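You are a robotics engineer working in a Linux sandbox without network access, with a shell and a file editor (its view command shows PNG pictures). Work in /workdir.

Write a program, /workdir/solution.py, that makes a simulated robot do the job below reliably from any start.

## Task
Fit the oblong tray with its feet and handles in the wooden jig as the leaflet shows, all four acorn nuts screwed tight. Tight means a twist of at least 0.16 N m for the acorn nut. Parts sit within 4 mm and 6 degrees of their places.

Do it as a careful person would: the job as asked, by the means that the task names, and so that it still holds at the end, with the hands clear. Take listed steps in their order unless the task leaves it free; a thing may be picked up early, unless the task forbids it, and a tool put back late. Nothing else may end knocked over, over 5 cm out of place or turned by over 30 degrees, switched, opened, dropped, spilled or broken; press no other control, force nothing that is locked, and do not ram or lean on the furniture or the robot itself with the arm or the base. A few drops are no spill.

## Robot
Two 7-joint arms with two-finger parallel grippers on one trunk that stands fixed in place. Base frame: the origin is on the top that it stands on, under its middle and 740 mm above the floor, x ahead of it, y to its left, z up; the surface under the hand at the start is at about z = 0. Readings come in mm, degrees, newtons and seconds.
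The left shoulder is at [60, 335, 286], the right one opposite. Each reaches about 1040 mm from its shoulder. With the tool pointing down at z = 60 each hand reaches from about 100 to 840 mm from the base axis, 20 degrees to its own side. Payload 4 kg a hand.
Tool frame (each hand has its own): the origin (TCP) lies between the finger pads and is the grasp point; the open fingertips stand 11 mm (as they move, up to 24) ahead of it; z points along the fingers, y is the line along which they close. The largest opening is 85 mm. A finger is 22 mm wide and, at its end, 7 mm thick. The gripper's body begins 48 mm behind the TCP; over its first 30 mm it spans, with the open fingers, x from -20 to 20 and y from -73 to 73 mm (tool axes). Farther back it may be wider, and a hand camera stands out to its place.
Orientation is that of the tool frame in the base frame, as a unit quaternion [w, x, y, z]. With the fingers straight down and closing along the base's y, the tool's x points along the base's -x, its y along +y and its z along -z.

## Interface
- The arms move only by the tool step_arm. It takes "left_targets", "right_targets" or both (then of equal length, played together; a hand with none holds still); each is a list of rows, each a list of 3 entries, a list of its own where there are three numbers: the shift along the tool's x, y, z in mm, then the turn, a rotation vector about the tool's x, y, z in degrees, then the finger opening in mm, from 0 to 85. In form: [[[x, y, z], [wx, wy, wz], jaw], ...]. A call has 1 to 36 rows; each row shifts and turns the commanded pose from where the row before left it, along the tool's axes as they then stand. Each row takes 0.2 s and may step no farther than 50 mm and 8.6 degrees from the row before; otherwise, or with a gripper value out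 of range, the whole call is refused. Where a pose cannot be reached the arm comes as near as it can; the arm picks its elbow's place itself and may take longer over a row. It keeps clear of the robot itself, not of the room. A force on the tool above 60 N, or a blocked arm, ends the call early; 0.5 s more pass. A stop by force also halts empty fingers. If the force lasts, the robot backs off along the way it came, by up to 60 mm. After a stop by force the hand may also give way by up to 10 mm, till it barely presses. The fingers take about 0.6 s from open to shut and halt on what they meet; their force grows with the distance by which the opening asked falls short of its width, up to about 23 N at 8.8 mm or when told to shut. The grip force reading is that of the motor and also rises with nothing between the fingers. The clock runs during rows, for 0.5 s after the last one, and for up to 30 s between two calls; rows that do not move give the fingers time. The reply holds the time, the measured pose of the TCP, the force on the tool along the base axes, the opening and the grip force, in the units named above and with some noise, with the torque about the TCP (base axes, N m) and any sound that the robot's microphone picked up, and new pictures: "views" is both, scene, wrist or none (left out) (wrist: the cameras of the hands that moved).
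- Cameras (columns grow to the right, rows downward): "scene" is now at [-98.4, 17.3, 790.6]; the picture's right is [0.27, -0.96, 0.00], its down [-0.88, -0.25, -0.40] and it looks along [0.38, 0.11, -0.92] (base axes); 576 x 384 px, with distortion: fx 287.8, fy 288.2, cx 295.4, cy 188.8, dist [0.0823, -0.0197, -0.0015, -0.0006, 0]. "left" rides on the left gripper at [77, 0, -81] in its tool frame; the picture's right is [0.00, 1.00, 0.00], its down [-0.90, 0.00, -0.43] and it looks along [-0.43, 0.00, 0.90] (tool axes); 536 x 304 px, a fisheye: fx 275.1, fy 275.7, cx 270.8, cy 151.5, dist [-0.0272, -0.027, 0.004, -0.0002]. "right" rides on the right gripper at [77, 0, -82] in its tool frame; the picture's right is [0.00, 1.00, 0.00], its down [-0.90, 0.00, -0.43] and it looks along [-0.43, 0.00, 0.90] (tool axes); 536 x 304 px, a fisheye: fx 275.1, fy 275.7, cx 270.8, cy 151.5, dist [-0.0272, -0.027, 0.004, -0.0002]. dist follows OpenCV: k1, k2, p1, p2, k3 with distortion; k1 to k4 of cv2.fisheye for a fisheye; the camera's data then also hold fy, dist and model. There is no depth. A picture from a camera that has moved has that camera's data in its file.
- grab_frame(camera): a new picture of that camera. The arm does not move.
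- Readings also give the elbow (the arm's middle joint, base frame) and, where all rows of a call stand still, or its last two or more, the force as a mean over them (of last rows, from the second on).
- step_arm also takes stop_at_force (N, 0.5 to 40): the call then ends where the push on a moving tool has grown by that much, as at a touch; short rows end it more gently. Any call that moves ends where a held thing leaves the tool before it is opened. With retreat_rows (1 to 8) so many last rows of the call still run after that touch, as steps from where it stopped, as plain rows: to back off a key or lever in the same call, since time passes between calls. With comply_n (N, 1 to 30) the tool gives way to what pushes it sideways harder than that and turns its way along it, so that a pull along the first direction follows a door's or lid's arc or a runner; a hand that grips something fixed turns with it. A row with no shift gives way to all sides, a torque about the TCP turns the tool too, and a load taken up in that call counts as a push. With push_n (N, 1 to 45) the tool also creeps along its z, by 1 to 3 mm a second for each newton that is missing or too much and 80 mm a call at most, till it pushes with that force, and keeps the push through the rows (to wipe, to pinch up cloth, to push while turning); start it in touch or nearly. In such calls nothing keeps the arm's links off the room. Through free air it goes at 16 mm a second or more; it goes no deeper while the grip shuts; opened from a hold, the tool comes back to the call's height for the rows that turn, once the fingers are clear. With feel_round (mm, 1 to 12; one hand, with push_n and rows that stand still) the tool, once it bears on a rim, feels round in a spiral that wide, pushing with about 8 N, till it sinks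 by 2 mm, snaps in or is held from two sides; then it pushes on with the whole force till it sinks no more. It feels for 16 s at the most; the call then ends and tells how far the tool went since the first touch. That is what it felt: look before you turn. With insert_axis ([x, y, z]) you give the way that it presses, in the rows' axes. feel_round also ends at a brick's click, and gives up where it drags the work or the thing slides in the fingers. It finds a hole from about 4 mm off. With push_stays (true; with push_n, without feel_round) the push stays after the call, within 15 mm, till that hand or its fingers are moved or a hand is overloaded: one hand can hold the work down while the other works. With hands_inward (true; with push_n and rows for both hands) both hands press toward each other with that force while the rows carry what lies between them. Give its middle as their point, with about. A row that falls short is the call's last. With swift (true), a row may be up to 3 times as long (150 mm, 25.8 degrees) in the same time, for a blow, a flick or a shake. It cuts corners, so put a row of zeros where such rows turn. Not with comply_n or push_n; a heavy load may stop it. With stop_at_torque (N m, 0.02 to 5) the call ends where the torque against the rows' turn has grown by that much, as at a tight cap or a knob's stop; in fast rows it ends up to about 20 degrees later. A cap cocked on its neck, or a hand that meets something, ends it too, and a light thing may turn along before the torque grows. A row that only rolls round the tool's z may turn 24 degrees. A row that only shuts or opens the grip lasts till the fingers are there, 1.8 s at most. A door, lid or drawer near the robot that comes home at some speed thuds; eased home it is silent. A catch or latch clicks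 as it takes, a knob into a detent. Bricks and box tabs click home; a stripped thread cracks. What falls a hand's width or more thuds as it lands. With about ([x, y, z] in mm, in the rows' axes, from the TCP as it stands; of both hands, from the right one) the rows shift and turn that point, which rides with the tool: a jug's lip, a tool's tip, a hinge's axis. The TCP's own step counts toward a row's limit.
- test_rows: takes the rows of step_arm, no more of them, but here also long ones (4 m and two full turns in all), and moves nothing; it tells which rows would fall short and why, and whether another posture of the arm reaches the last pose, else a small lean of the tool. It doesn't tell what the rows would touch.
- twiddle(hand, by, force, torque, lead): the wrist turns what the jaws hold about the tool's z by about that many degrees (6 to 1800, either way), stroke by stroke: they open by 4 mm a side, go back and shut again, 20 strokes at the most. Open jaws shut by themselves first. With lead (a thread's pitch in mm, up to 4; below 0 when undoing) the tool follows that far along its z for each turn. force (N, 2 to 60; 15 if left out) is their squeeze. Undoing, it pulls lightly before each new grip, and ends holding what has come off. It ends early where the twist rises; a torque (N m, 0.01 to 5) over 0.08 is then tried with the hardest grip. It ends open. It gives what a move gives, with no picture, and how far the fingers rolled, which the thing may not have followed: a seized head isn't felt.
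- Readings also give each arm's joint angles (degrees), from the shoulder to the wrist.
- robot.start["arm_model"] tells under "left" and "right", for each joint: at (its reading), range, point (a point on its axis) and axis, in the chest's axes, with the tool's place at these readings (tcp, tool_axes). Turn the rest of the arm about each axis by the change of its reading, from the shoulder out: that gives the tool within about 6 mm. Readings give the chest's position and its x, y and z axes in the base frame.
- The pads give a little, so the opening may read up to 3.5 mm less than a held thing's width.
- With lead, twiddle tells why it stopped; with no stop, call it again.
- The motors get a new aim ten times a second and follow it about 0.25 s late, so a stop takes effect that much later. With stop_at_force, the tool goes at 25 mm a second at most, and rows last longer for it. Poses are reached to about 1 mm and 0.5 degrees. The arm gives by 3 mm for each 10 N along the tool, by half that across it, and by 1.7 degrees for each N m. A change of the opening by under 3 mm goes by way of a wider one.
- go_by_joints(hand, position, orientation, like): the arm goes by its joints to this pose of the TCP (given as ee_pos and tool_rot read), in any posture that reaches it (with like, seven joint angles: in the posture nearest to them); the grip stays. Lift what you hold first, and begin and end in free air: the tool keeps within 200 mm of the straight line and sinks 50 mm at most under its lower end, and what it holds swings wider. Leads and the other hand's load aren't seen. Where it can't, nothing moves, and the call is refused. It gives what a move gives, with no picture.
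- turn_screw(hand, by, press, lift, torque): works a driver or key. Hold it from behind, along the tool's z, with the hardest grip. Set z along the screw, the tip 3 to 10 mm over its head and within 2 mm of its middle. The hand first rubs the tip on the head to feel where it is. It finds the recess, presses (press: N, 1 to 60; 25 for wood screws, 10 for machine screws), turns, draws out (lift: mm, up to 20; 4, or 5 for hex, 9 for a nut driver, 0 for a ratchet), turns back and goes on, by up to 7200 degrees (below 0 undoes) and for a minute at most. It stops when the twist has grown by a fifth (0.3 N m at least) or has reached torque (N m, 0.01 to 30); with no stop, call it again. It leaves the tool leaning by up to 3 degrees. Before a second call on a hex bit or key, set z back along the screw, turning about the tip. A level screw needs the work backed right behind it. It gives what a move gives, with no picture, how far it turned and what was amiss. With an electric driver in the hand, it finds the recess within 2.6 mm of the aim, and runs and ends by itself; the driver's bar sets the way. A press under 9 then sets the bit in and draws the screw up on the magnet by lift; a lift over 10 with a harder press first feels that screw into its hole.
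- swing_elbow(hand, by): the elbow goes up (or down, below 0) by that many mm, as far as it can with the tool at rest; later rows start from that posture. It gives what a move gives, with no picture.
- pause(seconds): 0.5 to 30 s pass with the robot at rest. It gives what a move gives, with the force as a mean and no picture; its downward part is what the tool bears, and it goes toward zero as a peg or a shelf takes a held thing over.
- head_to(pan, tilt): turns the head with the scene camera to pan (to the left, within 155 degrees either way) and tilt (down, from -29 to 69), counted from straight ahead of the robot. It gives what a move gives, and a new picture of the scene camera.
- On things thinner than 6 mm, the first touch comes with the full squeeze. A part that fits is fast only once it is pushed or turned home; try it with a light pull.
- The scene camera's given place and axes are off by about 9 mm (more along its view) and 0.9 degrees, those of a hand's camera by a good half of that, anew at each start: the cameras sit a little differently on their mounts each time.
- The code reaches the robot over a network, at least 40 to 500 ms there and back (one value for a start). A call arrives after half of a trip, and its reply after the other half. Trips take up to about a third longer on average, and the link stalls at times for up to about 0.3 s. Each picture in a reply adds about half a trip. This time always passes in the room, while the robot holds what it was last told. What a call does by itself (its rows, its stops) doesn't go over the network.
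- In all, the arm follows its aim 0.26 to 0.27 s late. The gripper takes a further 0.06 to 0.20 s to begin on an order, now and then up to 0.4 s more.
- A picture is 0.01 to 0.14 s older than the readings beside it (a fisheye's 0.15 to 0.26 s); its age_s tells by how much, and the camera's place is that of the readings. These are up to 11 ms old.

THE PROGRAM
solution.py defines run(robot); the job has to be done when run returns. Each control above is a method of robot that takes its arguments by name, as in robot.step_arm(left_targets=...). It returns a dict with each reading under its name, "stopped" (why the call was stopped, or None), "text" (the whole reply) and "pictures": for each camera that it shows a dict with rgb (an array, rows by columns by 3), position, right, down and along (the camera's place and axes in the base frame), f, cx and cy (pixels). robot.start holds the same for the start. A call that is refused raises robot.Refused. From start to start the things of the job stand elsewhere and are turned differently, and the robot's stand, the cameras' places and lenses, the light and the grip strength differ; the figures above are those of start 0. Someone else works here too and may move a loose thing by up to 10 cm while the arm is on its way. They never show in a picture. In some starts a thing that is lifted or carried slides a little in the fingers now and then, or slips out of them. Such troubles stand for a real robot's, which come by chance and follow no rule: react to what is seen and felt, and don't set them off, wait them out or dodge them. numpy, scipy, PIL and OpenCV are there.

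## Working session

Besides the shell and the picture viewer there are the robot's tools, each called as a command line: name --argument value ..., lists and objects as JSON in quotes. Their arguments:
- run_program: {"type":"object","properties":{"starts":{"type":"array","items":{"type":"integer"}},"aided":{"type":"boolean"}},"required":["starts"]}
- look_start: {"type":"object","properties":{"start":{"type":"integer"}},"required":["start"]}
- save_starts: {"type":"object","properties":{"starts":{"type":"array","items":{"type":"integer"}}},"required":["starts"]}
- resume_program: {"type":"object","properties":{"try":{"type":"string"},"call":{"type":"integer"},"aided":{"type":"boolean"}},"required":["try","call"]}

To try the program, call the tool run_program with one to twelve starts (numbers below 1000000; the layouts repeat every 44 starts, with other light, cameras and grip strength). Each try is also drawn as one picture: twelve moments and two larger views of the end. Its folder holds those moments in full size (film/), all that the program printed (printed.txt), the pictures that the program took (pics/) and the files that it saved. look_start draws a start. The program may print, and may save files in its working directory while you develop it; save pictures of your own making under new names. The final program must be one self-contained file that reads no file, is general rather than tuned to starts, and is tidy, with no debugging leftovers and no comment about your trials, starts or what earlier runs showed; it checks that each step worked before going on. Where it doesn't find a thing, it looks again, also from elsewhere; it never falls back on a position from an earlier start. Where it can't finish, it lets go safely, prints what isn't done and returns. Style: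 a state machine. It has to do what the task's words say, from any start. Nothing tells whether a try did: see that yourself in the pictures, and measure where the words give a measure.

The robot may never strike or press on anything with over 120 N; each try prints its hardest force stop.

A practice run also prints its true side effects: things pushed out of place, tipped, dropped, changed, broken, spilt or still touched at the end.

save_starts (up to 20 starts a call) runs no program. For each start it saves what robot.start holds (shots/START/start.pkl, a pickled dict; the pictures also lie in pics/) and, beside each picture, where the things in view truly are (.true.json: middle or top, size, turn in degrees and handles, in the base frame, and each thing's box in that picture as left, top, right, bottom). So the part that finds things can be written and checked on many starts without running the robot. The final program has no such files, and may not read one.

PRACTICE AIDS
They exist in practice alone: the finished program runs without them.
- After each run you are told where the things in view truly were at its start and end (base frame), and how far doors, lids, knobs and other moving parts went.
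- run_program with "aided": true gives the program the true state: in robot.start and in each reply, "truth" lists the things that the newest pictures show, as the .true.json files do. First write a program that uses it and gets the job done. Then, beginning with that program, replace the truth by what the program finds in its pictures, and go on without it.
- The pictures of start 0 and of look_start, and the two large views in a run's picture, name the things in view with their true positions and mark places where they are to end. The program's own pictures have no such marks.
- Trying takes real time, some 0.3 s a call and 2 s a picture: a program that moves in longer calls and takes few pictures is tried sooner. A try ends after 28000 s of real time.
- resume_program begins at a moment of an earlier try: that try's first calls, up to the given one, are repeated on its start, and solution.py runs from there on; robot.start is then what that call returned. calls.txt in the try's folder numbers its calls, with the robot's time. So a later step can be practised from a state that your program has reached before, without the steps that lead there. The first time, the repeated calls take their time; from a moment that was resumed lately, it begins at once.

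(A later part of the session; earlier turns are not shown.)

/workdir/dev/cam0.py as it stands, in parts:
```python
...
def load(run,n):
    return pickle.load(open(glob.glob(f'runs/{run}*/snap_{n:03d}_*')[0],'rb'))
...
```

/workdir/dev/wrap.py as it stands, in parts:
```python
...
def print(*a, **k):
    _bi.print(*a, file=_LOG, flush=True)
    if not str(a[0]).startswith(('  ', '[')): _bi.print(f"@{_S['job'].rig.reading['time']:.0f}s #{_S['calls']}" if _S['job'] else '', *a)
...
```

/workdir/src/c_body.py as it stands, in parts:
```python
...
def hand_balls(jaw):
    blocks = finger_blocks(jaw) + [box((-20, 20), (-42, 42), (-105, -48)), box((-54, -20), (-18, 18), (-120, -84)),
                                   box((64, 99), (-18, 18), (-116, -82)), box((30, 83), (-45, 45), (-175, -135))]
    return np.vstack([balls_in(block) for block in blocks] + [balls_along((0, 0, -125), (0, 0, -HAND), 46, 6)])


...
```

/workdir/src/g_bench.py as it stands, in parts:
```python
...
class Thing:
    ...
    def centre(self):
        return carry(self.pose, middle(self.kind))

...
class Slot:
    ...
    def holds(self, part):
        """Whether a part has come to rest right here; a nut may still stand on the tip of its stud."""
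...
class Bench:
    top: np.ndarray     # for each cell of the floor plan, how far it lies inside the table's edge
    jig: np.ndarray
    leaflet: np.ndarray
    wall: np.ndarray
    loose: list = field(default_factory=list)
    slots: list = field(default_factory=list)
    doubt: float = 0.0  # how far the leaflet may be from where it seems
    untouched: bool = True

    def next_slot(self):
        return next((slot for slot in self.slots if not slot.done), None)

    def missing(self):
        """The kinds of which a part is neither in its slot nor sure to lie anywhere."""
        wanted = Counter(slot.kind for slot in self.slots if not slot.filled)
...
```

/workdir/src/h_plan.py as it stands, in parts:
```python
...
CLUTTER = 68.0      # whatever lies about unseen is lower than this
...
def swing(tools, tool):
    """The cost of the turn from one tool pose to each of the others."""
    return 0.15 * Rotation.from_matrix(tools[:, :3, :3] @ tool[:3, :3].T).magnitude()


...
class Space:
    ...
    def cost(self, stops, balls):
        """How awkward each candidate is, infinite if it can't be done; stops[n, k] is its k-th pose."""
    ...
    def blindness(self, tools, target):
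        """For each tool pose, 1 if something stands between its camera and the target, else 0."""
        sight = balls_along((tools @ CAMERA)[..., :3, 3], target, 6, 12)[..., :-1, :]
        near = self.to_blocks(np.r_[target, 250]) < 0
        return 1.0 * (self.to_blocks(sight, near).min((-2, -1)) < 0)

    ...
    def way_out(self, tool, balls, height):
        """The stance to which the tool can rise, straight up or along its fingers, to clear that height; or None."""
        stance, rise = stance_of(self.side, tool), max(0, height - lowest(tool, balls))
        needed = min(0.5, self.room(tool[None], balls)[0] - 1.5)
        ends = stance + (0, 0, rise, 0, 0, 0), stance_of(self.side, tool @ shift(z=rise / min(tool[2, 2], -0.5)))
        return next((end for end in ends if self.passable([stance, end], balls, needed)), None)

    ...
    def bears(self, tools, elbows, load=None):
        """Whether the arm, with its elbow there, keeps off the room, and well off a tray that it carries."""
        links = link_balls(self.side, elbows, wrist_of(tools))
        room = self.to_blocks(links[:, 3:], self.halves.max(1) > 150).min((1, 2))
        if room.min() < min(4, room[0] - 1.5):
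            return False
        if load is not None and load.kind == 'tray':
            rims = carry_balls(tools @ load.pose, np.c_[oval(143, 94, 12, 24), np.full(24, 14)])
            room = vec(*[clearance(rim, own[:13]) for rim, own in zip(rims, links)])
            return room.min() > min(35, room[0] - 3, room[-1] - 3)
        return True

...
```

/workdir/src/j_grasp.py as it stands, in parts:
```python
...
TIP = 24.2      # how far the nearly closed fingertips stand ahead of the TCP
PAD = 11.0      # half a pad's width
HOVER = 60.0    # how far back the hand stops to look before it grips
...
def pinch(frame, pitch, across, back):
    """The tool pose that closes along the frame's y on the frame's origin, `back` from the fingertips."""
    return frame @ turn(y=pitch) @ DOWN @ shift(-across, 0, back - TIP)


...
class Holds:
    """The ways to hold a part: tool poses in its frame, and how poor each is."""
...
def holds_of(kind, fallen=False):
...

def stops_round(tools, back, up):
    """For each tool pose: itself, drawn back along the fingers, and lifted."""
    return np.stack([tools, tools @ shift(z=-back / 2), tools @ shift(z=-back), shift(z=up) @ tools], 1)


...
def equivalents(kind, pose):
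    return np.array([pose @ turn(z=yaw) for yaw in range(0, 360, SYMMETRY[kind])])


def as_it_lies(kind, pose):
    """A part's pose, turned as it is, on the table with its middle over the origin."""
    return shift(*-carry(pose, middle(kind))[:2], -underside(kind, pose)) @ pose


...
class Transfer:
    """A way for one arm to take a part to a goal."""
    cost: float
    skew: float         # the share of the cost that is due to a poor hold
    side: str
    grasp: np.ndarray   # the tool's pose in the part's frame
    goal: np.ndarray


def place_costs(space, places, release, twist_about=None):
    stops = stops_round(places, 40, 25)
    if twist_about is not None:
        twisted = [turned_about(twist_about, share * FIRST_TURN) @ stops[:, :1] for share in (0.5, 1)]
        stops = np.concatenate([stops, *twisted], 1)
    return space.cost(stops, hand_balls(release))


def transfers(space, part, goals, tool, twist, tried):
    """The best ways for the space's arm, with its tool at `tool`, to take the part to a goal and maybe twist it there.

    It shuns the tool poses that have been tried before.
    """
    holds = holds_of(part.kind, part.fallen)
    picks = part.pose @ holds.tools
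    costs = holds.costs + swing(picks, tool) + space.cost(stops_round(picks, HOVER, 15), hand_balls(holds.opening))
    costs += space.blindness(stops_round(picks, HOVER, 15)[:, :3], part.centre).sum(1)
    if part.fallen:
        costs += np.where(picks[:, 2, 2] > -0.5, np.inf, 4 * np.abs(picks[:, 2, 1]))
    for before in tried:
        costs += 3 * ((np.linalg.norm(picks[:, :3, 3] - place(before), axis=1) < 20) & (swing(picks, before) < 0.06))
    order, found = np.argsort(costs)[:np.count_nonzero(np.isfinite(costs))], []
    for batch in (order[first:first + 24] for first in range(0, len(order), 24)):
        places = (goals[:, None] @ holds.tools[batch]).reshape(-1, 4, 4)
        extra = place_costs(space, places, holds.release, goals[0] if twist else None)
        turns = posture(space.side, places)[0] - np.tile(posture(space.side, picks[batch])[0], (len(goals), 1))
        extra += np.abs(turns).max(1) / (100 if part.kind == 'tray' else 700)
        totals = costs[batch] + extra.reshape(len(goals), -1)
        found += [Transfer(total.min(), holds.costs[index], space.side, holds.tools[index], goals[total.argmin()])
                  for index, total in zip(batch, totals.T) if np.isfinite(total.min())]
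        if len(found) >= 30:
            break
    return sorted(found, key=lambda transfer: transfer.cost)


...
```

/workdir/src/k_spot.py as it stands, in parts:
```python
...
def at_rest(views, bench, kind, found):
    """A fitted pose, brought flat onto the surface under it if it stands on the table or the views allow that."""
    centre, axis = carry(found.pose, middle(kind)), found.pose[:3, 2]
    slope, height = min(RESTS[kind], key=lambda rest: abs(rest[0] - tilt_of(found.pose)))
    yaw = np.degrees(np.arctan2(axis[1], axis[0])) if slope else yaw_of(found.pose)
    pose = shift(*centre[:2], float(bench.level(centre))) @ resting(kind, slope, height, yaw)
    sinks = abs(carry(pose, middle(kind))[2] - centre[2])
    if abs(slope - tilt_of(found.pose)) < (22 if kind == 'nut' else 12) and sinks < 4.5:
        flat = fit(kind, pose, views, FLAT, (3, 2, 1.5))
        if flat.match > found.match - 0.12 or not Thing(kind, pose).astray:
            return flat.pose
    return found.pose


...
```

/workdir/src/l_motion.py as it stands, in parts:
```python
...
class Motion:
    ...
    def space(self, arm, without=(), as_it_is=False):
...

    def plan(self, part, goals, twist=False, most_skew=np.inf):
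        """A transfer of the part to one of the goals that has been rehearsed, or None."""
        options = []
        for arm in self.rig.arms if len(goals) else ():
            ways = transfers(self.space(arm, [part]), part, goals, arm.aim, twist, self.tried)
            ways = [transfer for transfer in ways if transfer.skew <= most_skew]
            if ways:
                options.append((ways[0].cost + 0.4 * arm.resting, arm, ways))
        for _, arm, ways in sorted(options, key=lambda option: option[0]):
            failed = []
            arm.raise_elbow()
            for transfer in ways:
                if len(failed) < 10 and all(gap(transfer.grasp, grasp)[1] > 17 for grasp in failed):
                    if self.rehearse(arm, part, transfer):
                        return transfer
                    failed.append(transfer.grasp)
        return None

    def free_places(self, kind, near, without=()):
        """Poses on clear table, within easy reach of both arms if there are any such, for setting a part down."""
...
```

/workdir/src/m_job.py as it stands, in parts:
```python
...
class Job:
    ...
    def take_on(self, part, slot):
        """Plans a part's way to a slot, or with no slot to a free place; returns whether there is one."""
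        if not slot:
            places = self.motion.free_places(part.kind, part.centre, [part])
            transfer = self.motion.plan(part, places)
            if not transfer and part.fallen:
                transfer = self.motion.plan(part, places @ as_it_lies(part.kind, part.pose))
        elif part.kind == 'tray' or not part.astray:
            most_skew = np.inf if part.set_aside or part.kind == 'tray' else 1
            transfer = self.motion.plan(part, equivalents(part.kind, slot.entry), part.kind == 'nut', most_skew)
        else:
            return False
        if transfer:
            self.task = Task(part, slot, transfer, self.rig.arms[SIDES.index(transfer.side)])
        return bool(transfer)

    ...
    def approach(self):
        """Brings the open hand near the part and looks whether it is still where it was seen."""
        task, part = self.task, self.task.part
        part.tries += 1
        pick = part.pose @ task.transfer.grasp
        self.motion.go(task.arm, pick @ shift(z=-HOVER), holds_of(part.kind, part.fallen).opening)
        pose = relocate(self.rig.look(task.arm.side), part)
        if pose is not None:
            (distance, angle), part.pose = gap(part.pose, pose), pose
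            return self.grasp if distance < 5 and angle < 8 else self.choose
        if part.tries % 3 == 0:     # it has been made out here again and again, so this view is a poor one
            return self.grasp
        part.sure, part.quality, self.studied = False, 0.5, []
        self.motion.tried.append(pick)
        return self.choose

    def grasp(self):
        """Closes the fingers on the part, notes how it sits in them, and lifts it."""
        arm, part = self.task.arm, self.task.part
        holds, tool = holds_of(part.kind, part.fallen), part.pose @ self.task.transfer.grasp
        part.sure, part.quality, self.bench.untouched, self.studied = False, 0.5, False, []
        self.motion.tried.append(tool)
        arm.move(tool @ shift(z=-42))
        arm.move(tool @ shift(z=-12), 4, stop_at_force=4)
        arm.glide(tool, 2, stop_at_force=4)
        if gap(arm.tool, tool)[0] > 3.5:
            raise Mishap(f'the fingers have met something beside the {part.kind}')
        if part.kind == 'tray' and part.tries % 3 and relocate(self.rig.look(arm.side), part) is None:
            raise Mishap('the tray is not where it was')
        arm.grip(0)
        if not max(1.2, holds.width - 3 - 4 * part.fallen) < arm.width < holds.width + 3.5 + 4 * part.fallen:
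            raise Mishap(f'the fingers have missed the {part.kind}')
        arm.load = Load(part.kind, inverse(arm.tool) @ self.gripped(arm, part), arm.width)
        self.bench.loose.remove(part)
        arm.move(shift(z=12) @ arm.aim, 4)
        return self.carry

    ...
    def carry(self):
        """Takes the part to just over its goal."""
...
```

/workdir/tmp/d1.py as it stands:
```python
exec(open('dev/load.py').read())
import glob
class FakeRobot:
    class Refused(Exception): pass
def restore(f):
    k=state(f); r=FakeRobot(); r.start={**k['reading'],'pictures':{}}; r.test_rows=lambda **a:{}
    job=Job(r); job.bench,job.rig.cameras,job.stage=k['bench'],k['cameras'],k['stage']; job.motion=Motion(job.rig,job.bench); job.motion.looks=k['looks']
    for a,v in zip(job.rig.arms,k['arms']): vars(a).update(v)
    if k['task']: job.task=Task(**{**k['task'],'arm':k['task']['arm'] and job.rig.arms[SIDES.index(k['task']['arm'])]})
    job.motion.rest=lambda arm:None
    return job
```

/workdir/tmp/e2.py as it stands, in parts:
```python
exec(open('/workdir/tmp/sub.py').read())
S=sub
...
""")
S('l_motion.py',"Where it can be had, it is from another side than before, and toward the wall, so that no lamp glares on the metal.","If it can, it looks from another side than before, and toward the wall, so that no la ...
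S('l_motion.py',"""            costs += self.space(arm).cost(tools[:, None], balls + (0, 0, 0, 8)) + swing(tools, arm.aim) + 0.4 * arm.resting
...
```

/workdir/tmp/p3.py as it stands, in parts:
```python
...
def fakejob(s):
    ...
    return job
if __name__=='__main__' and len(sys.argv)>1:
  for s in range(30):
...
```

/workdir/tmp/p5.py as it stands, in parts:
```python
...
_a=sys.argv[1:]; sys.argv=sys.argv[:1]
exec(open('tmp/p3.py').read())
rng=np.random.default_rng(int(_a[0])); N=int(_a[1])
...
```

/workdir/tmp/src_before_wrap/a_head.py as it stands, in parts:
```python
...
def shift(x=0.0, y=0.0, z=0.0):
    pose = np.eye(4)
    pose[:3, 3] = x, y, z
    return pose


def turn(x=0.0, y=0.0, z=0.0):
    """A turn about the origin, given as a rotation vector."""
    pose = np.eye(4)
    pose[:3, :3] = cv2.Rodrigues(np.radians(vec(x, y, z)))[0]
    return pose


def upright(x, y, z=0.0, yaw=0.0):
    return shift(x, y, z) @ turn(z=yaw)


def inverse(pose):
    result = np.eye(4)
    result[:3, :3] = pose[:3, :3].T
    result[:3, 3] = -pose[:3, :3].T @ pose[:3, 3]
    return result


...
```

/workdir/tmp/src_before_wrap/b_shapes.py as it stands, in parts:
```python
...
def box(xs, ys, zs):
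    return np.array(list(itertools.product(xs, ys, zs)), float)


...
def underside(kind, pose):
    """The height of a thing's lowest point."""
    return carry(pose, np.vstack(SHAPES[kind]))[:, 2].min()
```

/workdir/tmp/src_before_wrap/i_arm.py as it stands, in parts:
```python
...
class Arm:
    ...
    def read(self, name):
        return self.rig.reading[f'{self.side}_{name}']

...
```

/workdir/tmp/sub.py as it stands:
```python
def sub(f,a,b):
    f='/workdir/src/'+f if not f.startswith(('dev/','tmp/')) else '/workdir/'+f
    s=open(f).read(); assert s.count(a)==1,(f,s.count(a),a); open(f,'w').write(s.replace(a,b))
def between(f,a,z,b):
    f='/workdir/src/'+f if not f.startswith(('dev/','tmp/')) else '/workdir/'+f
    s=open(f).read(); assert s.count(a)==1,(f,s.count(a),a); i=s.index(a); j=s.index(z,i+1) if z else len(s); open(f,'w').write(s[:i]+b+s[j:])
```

```bash
cd /workdir && cat > tmp/p6.py <<'E'
import sys
_a=sys.argv[1:]; sys.argv=sys.argv[:1]
exec(open('tmp/p3.py').read())
cases=[c for i in (1,2) for c in pickle.load(open(f'tmp/p5_{i}.pkl','rb'))]
def setup(s,kind,P):
    job=fakejob(s); b=job.bench; k={'foot':3,'handle':6,'nut':10}[kind]
    for sl in b.slots[:k]: sl.filled=sl.tight=True
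    order=['foot','tray','handle','nut']; b.loose=[p for p in b.loose if order.index(p.kind)>order.index(kind)]
    part=Thing(kind,P,1,True); b.loose.append(part); b.doubt=-8; job.stage=kind
    return job,part
ENDWISE=turn(x=90)
def fam(frames,pitches=range(0,360,15),acr=(0,6,-6),backs=(5,)):
    return np.array([pinch(f@turn(z=flip),p,a,bk) for f in frames for flip in (0,180) for p in pitches for a in acr for bk in backs])
def rnd(h): return [upright(0,0,h,y) for y in range(0,180,15)]
FAM={'nut':{'barrel':(fam(rnd(12)),23.5),'end':(fam([shift(z=14.5)@ENDWISE]),29)},
     'foot':{'barrel':(fam(rnd(16)),22.5),'flange':(fam(rnd(27)),22.5),'end':(fam([shift(z=23.5)@ENDWISE]),47)},
     'handle':{'gripx':(fam([upright(0,0,44.5,90)],range(-90,91,15),backs=(8,20)),12),'tall':(fam([shift(z=25)@ENDWISE]),50),
               'legs':(fam([shift(z=32)],backs=(5,12)),48),
               'plate':(fam([shift(0,y,1.5)@ENDWISE for y in (-45,45)],backs=(10,)),3),
               'gripz':(fam([shift(z=44.5)@ENDWISE],[45,60,75,90,105,120,135,-45,-60,-75,-90,-105,-120,-135],(0,),(3.5,)),12)}}
if __name__=='__main__':
  tot=Counter()
  for s,kind,P in cases:
    job,part=setup(s,kind,P); out={}
    for name,(tools,w) in FAM[kind].items():
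        picks=P@tools; picks=picks[picks[:,2,2]<-0.4]; picks=picks[np.abs(picks[:,2,1])<0.55]; n=0
        for arm in job.rig.arms:
            if not len(picks): continue
            sp=job.motion.space(arm,[part]); hb=hand_balls(round(w+10)); c=sp.cost(stops_round(picks,HOVER,15),hb)
            for i in np.argsort(c)[:min(8,np.isfinite(c).sum())]:
                n+=sp.way_out(picks[i]@shift(z=-HOVER),hb,CLUTTER) is not None
        out[name]=n; tot[kind,name]+=n>0
    tot[kind,'any']+=any(out.values()); tot[kind]+=1
    print(s,kind,'fallen' if part.fallen else 'stand','jig',carry(inverse(job.bench.jig),part.centre).round(0),'base',part.centre.round(0),out,'' if any(out.values()) else '<<<<',flush=True)
  print(tot)
E
timeout 550 python3 tmp/p6.py
```

```text
23 nut fallen jig [ 95. 121.  12.] base [646.  90.  12.] {'barrel': 4, 'end': 8} 
7 foot fallen jig [ 169. -141.   11.] base [ 770. -122.   11.] {'barrel': 12, 'flange': 10, 'end': 8} 
2 nut fallen jig [-41.  69.  58.] base [302.  13.  58.] {'barrel': 16, 'end': 16} 
25 handle fallen jig [151. 109.   8.] base [746. 130.   8.] {'gripx': 0, 'tall': 0, 'legs': 5, 'plate': 0, 'gripz': 2} 
3 foot fallen jig [78. 45. 29.] base [288. 130.  29.] {'barrel': 16, 'flange': 0, 'end': 14} 
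14 handle fallen jig [ 175. -187.    8.] base [514. 173.   8.] {'gripx': 0, 'tall': 4, 'legs': 0, 'plate': 7, 'gripz': 0} 
1 nut fallen jig [ 192. -127.   12.] base [ 797. -107.   12.] {'barrel': 8, 'end': 6} 
17 handle fallen jig [-149. -136.    8.] base [ 410. -199.    8.] {'gripx': 0, 'tall': 13, 'legs': 15, 'plate': 11, 'gripz': 6} 
25 foot fallen jig [-178. -126.   11.] base [412. -97.  11.] {'barrel': 16, 'flange': 0, 'end': 16} 
27 handle stand jig [  7. 122.  24.] base [210. 158.  24.] {'gripx': 0, 'tall': 0, 'legs': 10, 'plate': 0, 'gripz': 0} 
20 handle stand jig [153. -76.  24.] base [403.  55.  24.] {'gripx': 0, 'tall': 0, 'legs': 16, 'plate': 0, 'gripz': 0} 
25 handle fallen jig [170. 126.   8.] base [765. 147.   8.] {'gripx': 0, 'tall': 8, 'legs': 10, 'plate': 8, 'gripz': 2} 
17 handle fallen jig [ 49. 134.   8.] base [144.   6.   8.] {'gripx': 0, 'tall': 0, 'legs': 14, 'plate': 0, 'gripz': 0} 
3 handle fallen jig [184. 152.   8.] base [181. 237.   8.] {'gripx': 0, 'tall': 9, 'legs': 8, 'plate': 11, 'gripz': 1} 
16 foot fallen jig [ 237. -128.   11.] base [507. 338.  11.] {'barrel': 14, 'flange': 16, 'end': 0} 
26 handle fallen jig [60.  5. 54.] base [377. 109.  54.] {'gripx': 0, 'tall': 13, 'legs': 10, 'plate': 2, 'gripz': 0} 
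13 nut fallen jig [ -71. -116.   12.] base [530. -93.  12.] {'barrel': 4, 'end': 0} 
5 handle fallen jig [-198. -196.    8.] base [745. 163.   8.] {'gripx': 0, 'tall': 8, 'legs': 16, 'plate': 8, 'gripz': 2} 
6 nut fallen jig [ -40. -124.   12.] base [499. 160.  12.] {'barrel': 0, 'end': 13} 
22 nut fallen jig [165. -93.  12.] base [375. 219.  12.] {'barrel': 16, 'end': 14} 
6 foot fallen jig [170.  57.  14.] base [321. 372.  14.] {'barrel': 0, 'flange': 0, 'end': 0} <<<<
1 handle fallen jig [221. 130.   8.] base [821. 151.   8.] {'gripx': 0, 'tall': 9, 'legs': 0, 'plate': 10, 'gripz': 2} 
1 handle fallen jig [254. -70.   8.] base [858. -48.   8.] {'gripx': 0, 'tall': 2, 'legs': 0, 'plate': 4, 'gripz': 0} 
12 handle fallen jig [-97. 143.   8.] base [186. -95.   8.] {'gripx': 0, 'tall': 10, 'legs': 4, 'plate': 13, 'gripz': 2} 
21 foot fallen jig [ 74. -46.  29.] base [466.  15.  29.] {'barrel': 0, 'flange': 0, 'end': 16} 
22 handle fallen jig [  83. -141.    8.] base [423. 138.   8.] {'gripx': 0, 'tall': 9, 'legs': 7, 'plate': 1, 'gripz': 3} 
4 nut fallen jig [ 115. -114.   12.] base [437.  85.  12.] {'barrel': 0, 'end': 16} 
27 foot fallen jig [-199. -111.   11.] base [445. -45.  11.] {'barrel': 3, 'flange': 16, 'end': 16} 
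27 handle fallen jig [ 138. -205.    8.] base [536. 293.   8.] {'gripx': 0, 'tall': 0, 'legs': 0, 'plate': 8, 'gripz': 0} 
16 nut fallen jig [142.  93.  12.] base [285. 246.  12.] {'barrel': 0, 'end': 4} 
22 handle fallen jig [236. 159.   8.] base [123. 288.   8.] {'gripx': 0, 'tall': 0, 'legs': 1, 'plate': 1, 'gripz': 0} 
6 handle stand jig [-124. -205.   24.] base [578.  75.  24.] {'gripx': 16, 'tall': 0, 'legs': 16, 'plate': 0, 'gripz': 0} 
12 nut fallen jig [ 76. -71.  58.] base [400.  78.  58.] {'barrel': 0, 'end': 0} <<<<
0 nut fallen jig [168.  24.  12.] base [357. 218.  12.] {'barrel': 16, 'end': 0} 
7 handle fallen jig [  91. -142.    8.] base [ 691. -124.    8.] {'gripx': 0, 'tall': 8, 'legs': 2, 'plate': 5, 'gripz': 2} 
8 handle fallen jig [-256.  203.    8.] base [ 848. -182.    8.] {'gripx': 0, 'tall': 8, 'legs': 0, 'plate': 7, 'gripz': 1} 
27 handle stand jig [-198. -200.   24.] base [535. -43.  24.] {'gripx': 16, 'tall': 0, 'legs': 16, 'plate': 0, 'gripz': 0} 
22 nut fallen jig [-70.  10.  58.] base [274. -16.  58.] {'barrel': 16, 'end': 14} 
1 nut fallen jig [212.  72.  12.] base [812.  93.  12.] {'barrel': 11, 'end': 0} 
11 foot fallen jig [-121. -101.   11.] base [ 430. -126.   11.] {'barrel': 12, 'flange': 0, 'end': 16} 
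4 nut fallen jig [-180.  -28.   12.] base [732.   1.  12.] {'barrel': 0, 'end': 4} 
14 handle fallen jig [ 19. 209.   8.] base [115.  26.   8.] {'gripx': 0, 'tall': 14, 'legs': 8, 'plate': 16, 'gripz': 2} 
16 nut fallen jig [-88. 103.  12.] base [272.  15.  12.] {'barrel': 0, 'end': 16} 
6 nut fallen jig [171. -54.  12.] base [432. 372.  12.] {'barrel': 8, 'end': 0} 
23 handle fallen jig [232. -82.   8.] base [ 781. -114.    8.] {'gripx': 0, 'tall': 2, 'legs': 8, 'plate': 4, 'gripz': 0} 
27 handle fallen jig [250.  61.   8.] base [269. 401.   8.] {'gripx': 0, 'tall': 11, 'legs': 8, 'plate': 11, 'gripz': 2} 
1 handle fallen jig [253. -87.   8.] base [857. -65.   8.] {'gripx': 0, 'tall': 1, 'legs': 8, 'plate': 1, 'gripz': 0} 
18 handle fallen jig [  88. -142.    8.] base [472. 237.   8.] {'gripx': 0, 'tall': 10, 'legs': 10, 'plate': 2, 'gripz': 2} 
20 handle fallen jig [-180.   -2.    8.] base [734. -26.   8.] {'gripx': 0, 'tall': 0, 'legs': 0, 'plate': 2, 'gripz': 0} 
27 handle fallen jig [-12. 136.   8.] base [196. 139.   8.] {'gripx': 0, 'tall': 0, 'legs': 2, 'plate': 4, 'gripz': 0} 
7 handle fallen jig [181. 176.   8.] base [778. 195.   8.] {'gripx': 0, 'tall': 11, 'legs': 8, 'plate': 12, 'gripz': 2} 
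29 foot stand jig [210. -20.  24.] base [802.  -3.  24.] {'barrel': 16, 'flange': 16, 'end': 0} 
8 handle fallen jig [  37. -151.    8.] base [558. 174.   8.] {'gripx': 0, 'tall': 16, 'legs': 8, 'plate': 3, 'gripz': 2} 
26 nut fallen jig [ -78. -111.   12.] base [492. -30.  12.] {'barrel': 8, 'end': 0} 
14 foot fallen jig [-81.  34.  29.] base [288. -78.  29.] {'barrel': 16, 'flange': 0, 'end': 15} 
26 nut fallen jig [-166.   98.   12.] base [ 283. -118.   12.] {'barrel': 16, 'end': 16} 
2 handle fallen jig [-183.  -45.    8.] base [ 411. -133.    8.] {'gripx': 0, 'tall': 2, 'legs': 10, 'plate': 12, 'gripz': 0} 
29 nut fallen jig [221. -19.  12.] base [813.  -2.  12.] {'barrel': 6, 'end': 2} 
4 foot fallen jig [-109.   22.   29.] base [661. -50.  29.] {'barrel': 7, 'flange': 0, 'end': 16} 
14 handle fallen jig [-212.  182.    8.] base [ 137. -206.    8.] {'gripx': 0, 'tall': 9, 'legs': 15, 'plate': 11, 'gripz': 1} 
25 foot fallen jig [ -32. -101.   11.] base [558. -75.  11.] {'barrel': 0, 'flange': 0, 'end': 16} 
5 foot fallen jig [-148.  -26.   11.] base [690.  -5.  11.] {'barrel': 0, 'flange': 0, 'end': 10} 
11 handle stand jig [ -1. 147.  24.] base [552. 121.  24.] {'gripx': 16, 'tall': 0, 'legs': 16, 'plate': 0, 'gripz': 0} 
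29 handle stand jig [223. -90.  24.] base [815. -72.  24.] {'gripx': 0, 'tall': 0, 'legs': 16, 'plate': 0, 'gripz': 0} 
26 handle stand jig [ -20. -149.   24.] base [531.  28.  24.] {'gripx': 16, 'tall': 0, 'legs': 16, 'plate': 0, 'gripz': 0} 
14 foot stand jig [-115. -197.   24.] base [ 518. -117.   24.] {'barrel': 13, 'flange': 16, 'end': 0} 
8 handle fallen jig [-251.  118.    8.] base [844. -98.   8.] {'gripx': 0, 'tall': 0, 'legs': 4, 'plate': 0, 'gripz': 0} 
0 handle fallen jig [-111. -147.    8.] base [529. -61.   8.] {'gripx': 0, 'tall': 0, 'legs': 10, 'plate': 16, 'gripz': 0} 
Counter({('handle', 'any'): 36, 'handle': 36, ('handle', 'legs'): 30, ('handle', 'plate'): 26, ('handle', 'tall'): 21, 'nut': 18, ('nut', 'any'): 17, ('handle', 'gripz'): 16, 'foot': 14, ('foot', 'any'): 13, ('nut', 'barrel'): 12, ('nut', 'end'): 12, ('foot', 'barrel'): 10, ('foot', 'end'): 10, ('foot', 'flange'): 5, ('handle', 'gripx'): 4})
```

```bash
cd /workdir && cp -r src bak/src_0640 && cat tmp/sub.py && cat > tmp/e1.py <<'E'
exec(open('/workdir/tmp/sub.py').read())
sub('j_grasp','''def stops_round(tools, back, up):''','''def makeshift_holds(part):
    """Holds that will only do for getting a small part out of a corner: across it from any side, and end to end."""
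    height, width, length = {'foot': (22, 22.5, 47), 'nut': (12, 23.5, 29), 'handle': (31, 47, 50)}[part.kind]
    across = [upright(0, 0, height, yaw) for yaw in range(0, 360, 180 if part.kind == 'handle' else 15)]
    endwise = [shift(z=length / 2) @ turn(x=angle) for angle in (90, -90)]
    for frames, size in ((across, width), (endwise, length)):
        choices = list(itertools.product(frames, range(-180, 180, 15), (0, 3.5, -3.5, 7, -7), (4, 7)))
        tools = np.array([pinch(*choice) for choice in choices])
        costs = np.array([(side / 7) ** 2 + (back < 5) for _, _, side, back in choices])
        corners = box((-PAD, PAD), (-size / 2 - 12, size / 2 + 12), (TIP,), )
        heights = (part.pose @ tools)[:, 2] @ np.c_[corners, np.ones(4)].T - underside(part.kind, part.pose)
        clear = (heights.min(1) > 1.2) & (tools[:, 2, 2] < 0.72)
        yield Holds(tools[clear], costs[clear], size, size + 11, size + 11)


def stops_round(tools, back, up):'''.replace("(TIP,), )","(TIP,))"))
sub('j_grasp','''    side: str
    grasp: np.ndarray ''','''    side: str
    holds: Holds
    grasp: np.ndarray ''')
between('j_grasp','def transfers(','    for before in tried:','''def transfers(space, part, holds, goals, tool, twist, tried):
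    """The best ways for the space's arm, with its tool at `tool`, to take the part to a goal and maybe twist it there.

    It shuns the tool poses that have been tried before.
    """
    picks = part.pose @ holds.tools
    costs = np.where(picks[:, 2, 2] < -0.45, holds.costs + 4 * np.abs(picks[:, 2, 1]), np.inf)
    upper = np.isfinite(costs)
    if upper.any():
        stops = stops_round(picks[upper], HOVER, 15)
        costs[upper] += (swing(picks[upper], tool) + space.cost(stops, hand_balls(round(holds.opening)))
                         + space.blindness(stops[:, :3], part.centre).sum(1))
''')
sub('j_grasp','''place_costs(space, places, holds.release, goals''','''place_costs(space, places, round(holds.release), goals''')
sub('j_grasp','''        found += [Transfer(total.min(), holds.costs[index], space.side, holds.tools[index], goals[total.argmin()])
                  for index, total in zip(batch, totals.T) if np.isfinite(total.min())]''','''        found += [Transfer(total.min(), holds.costs[n], space.side, holds, holds.tools[n], goals[total.argmin()])
                  for n, total in zip(batch, totals.T) if np.isfinite(total.min())]''')
sub('j_grasp','''    return sorted(found, key=lambda transfer: transfer.cost)''','''    return found''')
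sub('l_motion','''        holds = holds_of(part.kind, part.fallen)
        pick, put =''','''        holds = transfer.holds
        pick, put =''')
between('l_motion','    def plan(self','            if ways:','''    def plan(self, part, families, goals, twist=False, most_skew=np.inf):
        """A rehearsed transfer of the part to one of the goals, with a hold of one of the families, or None."""
        options = []
        for arm in self.rig.arms if len(goals) else ():
            space = self.space(arm, [part])
            ways = [way for holds in families for way in transfers(space, part, holds, goals, arm.aim, twist, self.tried)]
            ways = sorted((way for way in ways if way.skew <= most_skew), key=lambda way: way.cost)
''')
between('m_job','        if not slot:\n            places = self.motion.free_places','        else:\n            return False','''        usual = [holds_of(part.kind, part.fallen)]
        self.bench.doubt = 0
        if not slot:
            places = self.motion.free_places(part.kind, part.centre, [part])
            transfer = self.motion.plan(part, usual, places)
            if not transfer and part.kind != 'tray':
                self.bench.doubt = -8
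                transfer = self.motion.plan(part, list(makeshift_holds(part)), places @ as_it_lies(part.kind, part.pose))
        elif part.kind == 'tray' or not part.astray:
            most_skew = np.inf if part.set_aside or part.kind == 'tray' else 1
            transfer = self.motion.plan(part, usual, equivalents(part.kind, slot.entry), part.kind == 'nut', most_skew)
''')
sub('m_job','''pick @ shift(z=-HOVER), holds_of(part.kind, part.fallen).opening)''','''pick @ shift(z=-HOVER), task.transfer.holds.opening)''')
sub('m_job','''holds, tool = holds_of(part.kind, part.fallen), part.pose''','''holds, tool = self.task.transfer.holds, part.pose''')
sub('g_bench','''# how far the leaflet may be from where it seems''','''# added to the margin round the leaflet''')
E
python3 tmp/e1.py && diff -r bak/src_0640 src; grep -n "plan\|transfers\|Transfer" dev/*.py
```

```text
def sub(f,a,b):
    f='/workdir/src/'+f if not f.startswith(('dev/','tmp/')) else '/workdir/'+f
    s=open(f).read(); assert s.count(a)==1,(f,s.count(a),a); open(f,'w').write(s.replace(a,b))
def between(f,a,z,b):
    f='/workdir/src/'+f if not f.startswith(('dev/','tmp/')) else '/workdir/'+f
    s=open(f).read(); assert s.count(a)==1,(f,s.count(a),a); i=s.index(a); j=s.index(z,i+1) if z else len(s); open(f,'w').write(s[:i]+b+s[j:])
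dev/wrap.py:82:    print(f"      plan {part.kind} {_ps(part.pose)} q{part.quality:.2f} -> {slot and slot.name}: " + (f"{t.side} cost {t.cost:.1f} skew {t.skew:.1f} goal {_ps(t.goal)}" if r else 'NONE'))
dev/wrap.py:106:    def persistent_id(self, o): return o.__name__ if isinstance(o, type) and o.__name__ in ('Bench', 'Thing', 'Slot', 'Load', 'Transfer', 'Camera', 'Stroke') else NoneTraceback (most recent call last):
  File "/workdir/tmp/e1.py", line 2, in <module>
    sub('j_grasp','''def stops_round(tools, back, up):''','''def makeshift_holds(part):
    ~~~^^^^^^^^^^^^^^^^^^^^^^^^^^^^^^^^^^^^^^^^^^^^^^^^^^^^^^^^^^^^^^^^^^^^^^^^^^^^^^^^
        """Holds that will only do for getting a small part out of a corner: across it from any side, and end to end."""
        ^^^^^^^^^^^^^^^^^^^^^^^^^^^^^^^^^^^^^^^^^^^^^^^^^^^^^^^^^^^^^^^^^^^^^^^^^^^^^^^^^^^^^^^^^^^^^^^^^^^^^^^^^^^^^^^^
    ...<12 lines>...
    
    
    def stops_round(tools, back, up):'''.replace("(TIP,), )","(TIP,))"))
    ^^^^^^^^^^^^^^^^^^^^^^^^^^^^^^^^^^^^^^^^^^^^^^^^^^^^^^^^^^^^^^^^^^^^
  File "<string>", line 3, in sub
FileNotFoundError: [Errno 2] No such file or directory: '/workdir/src/j_grasp'
```

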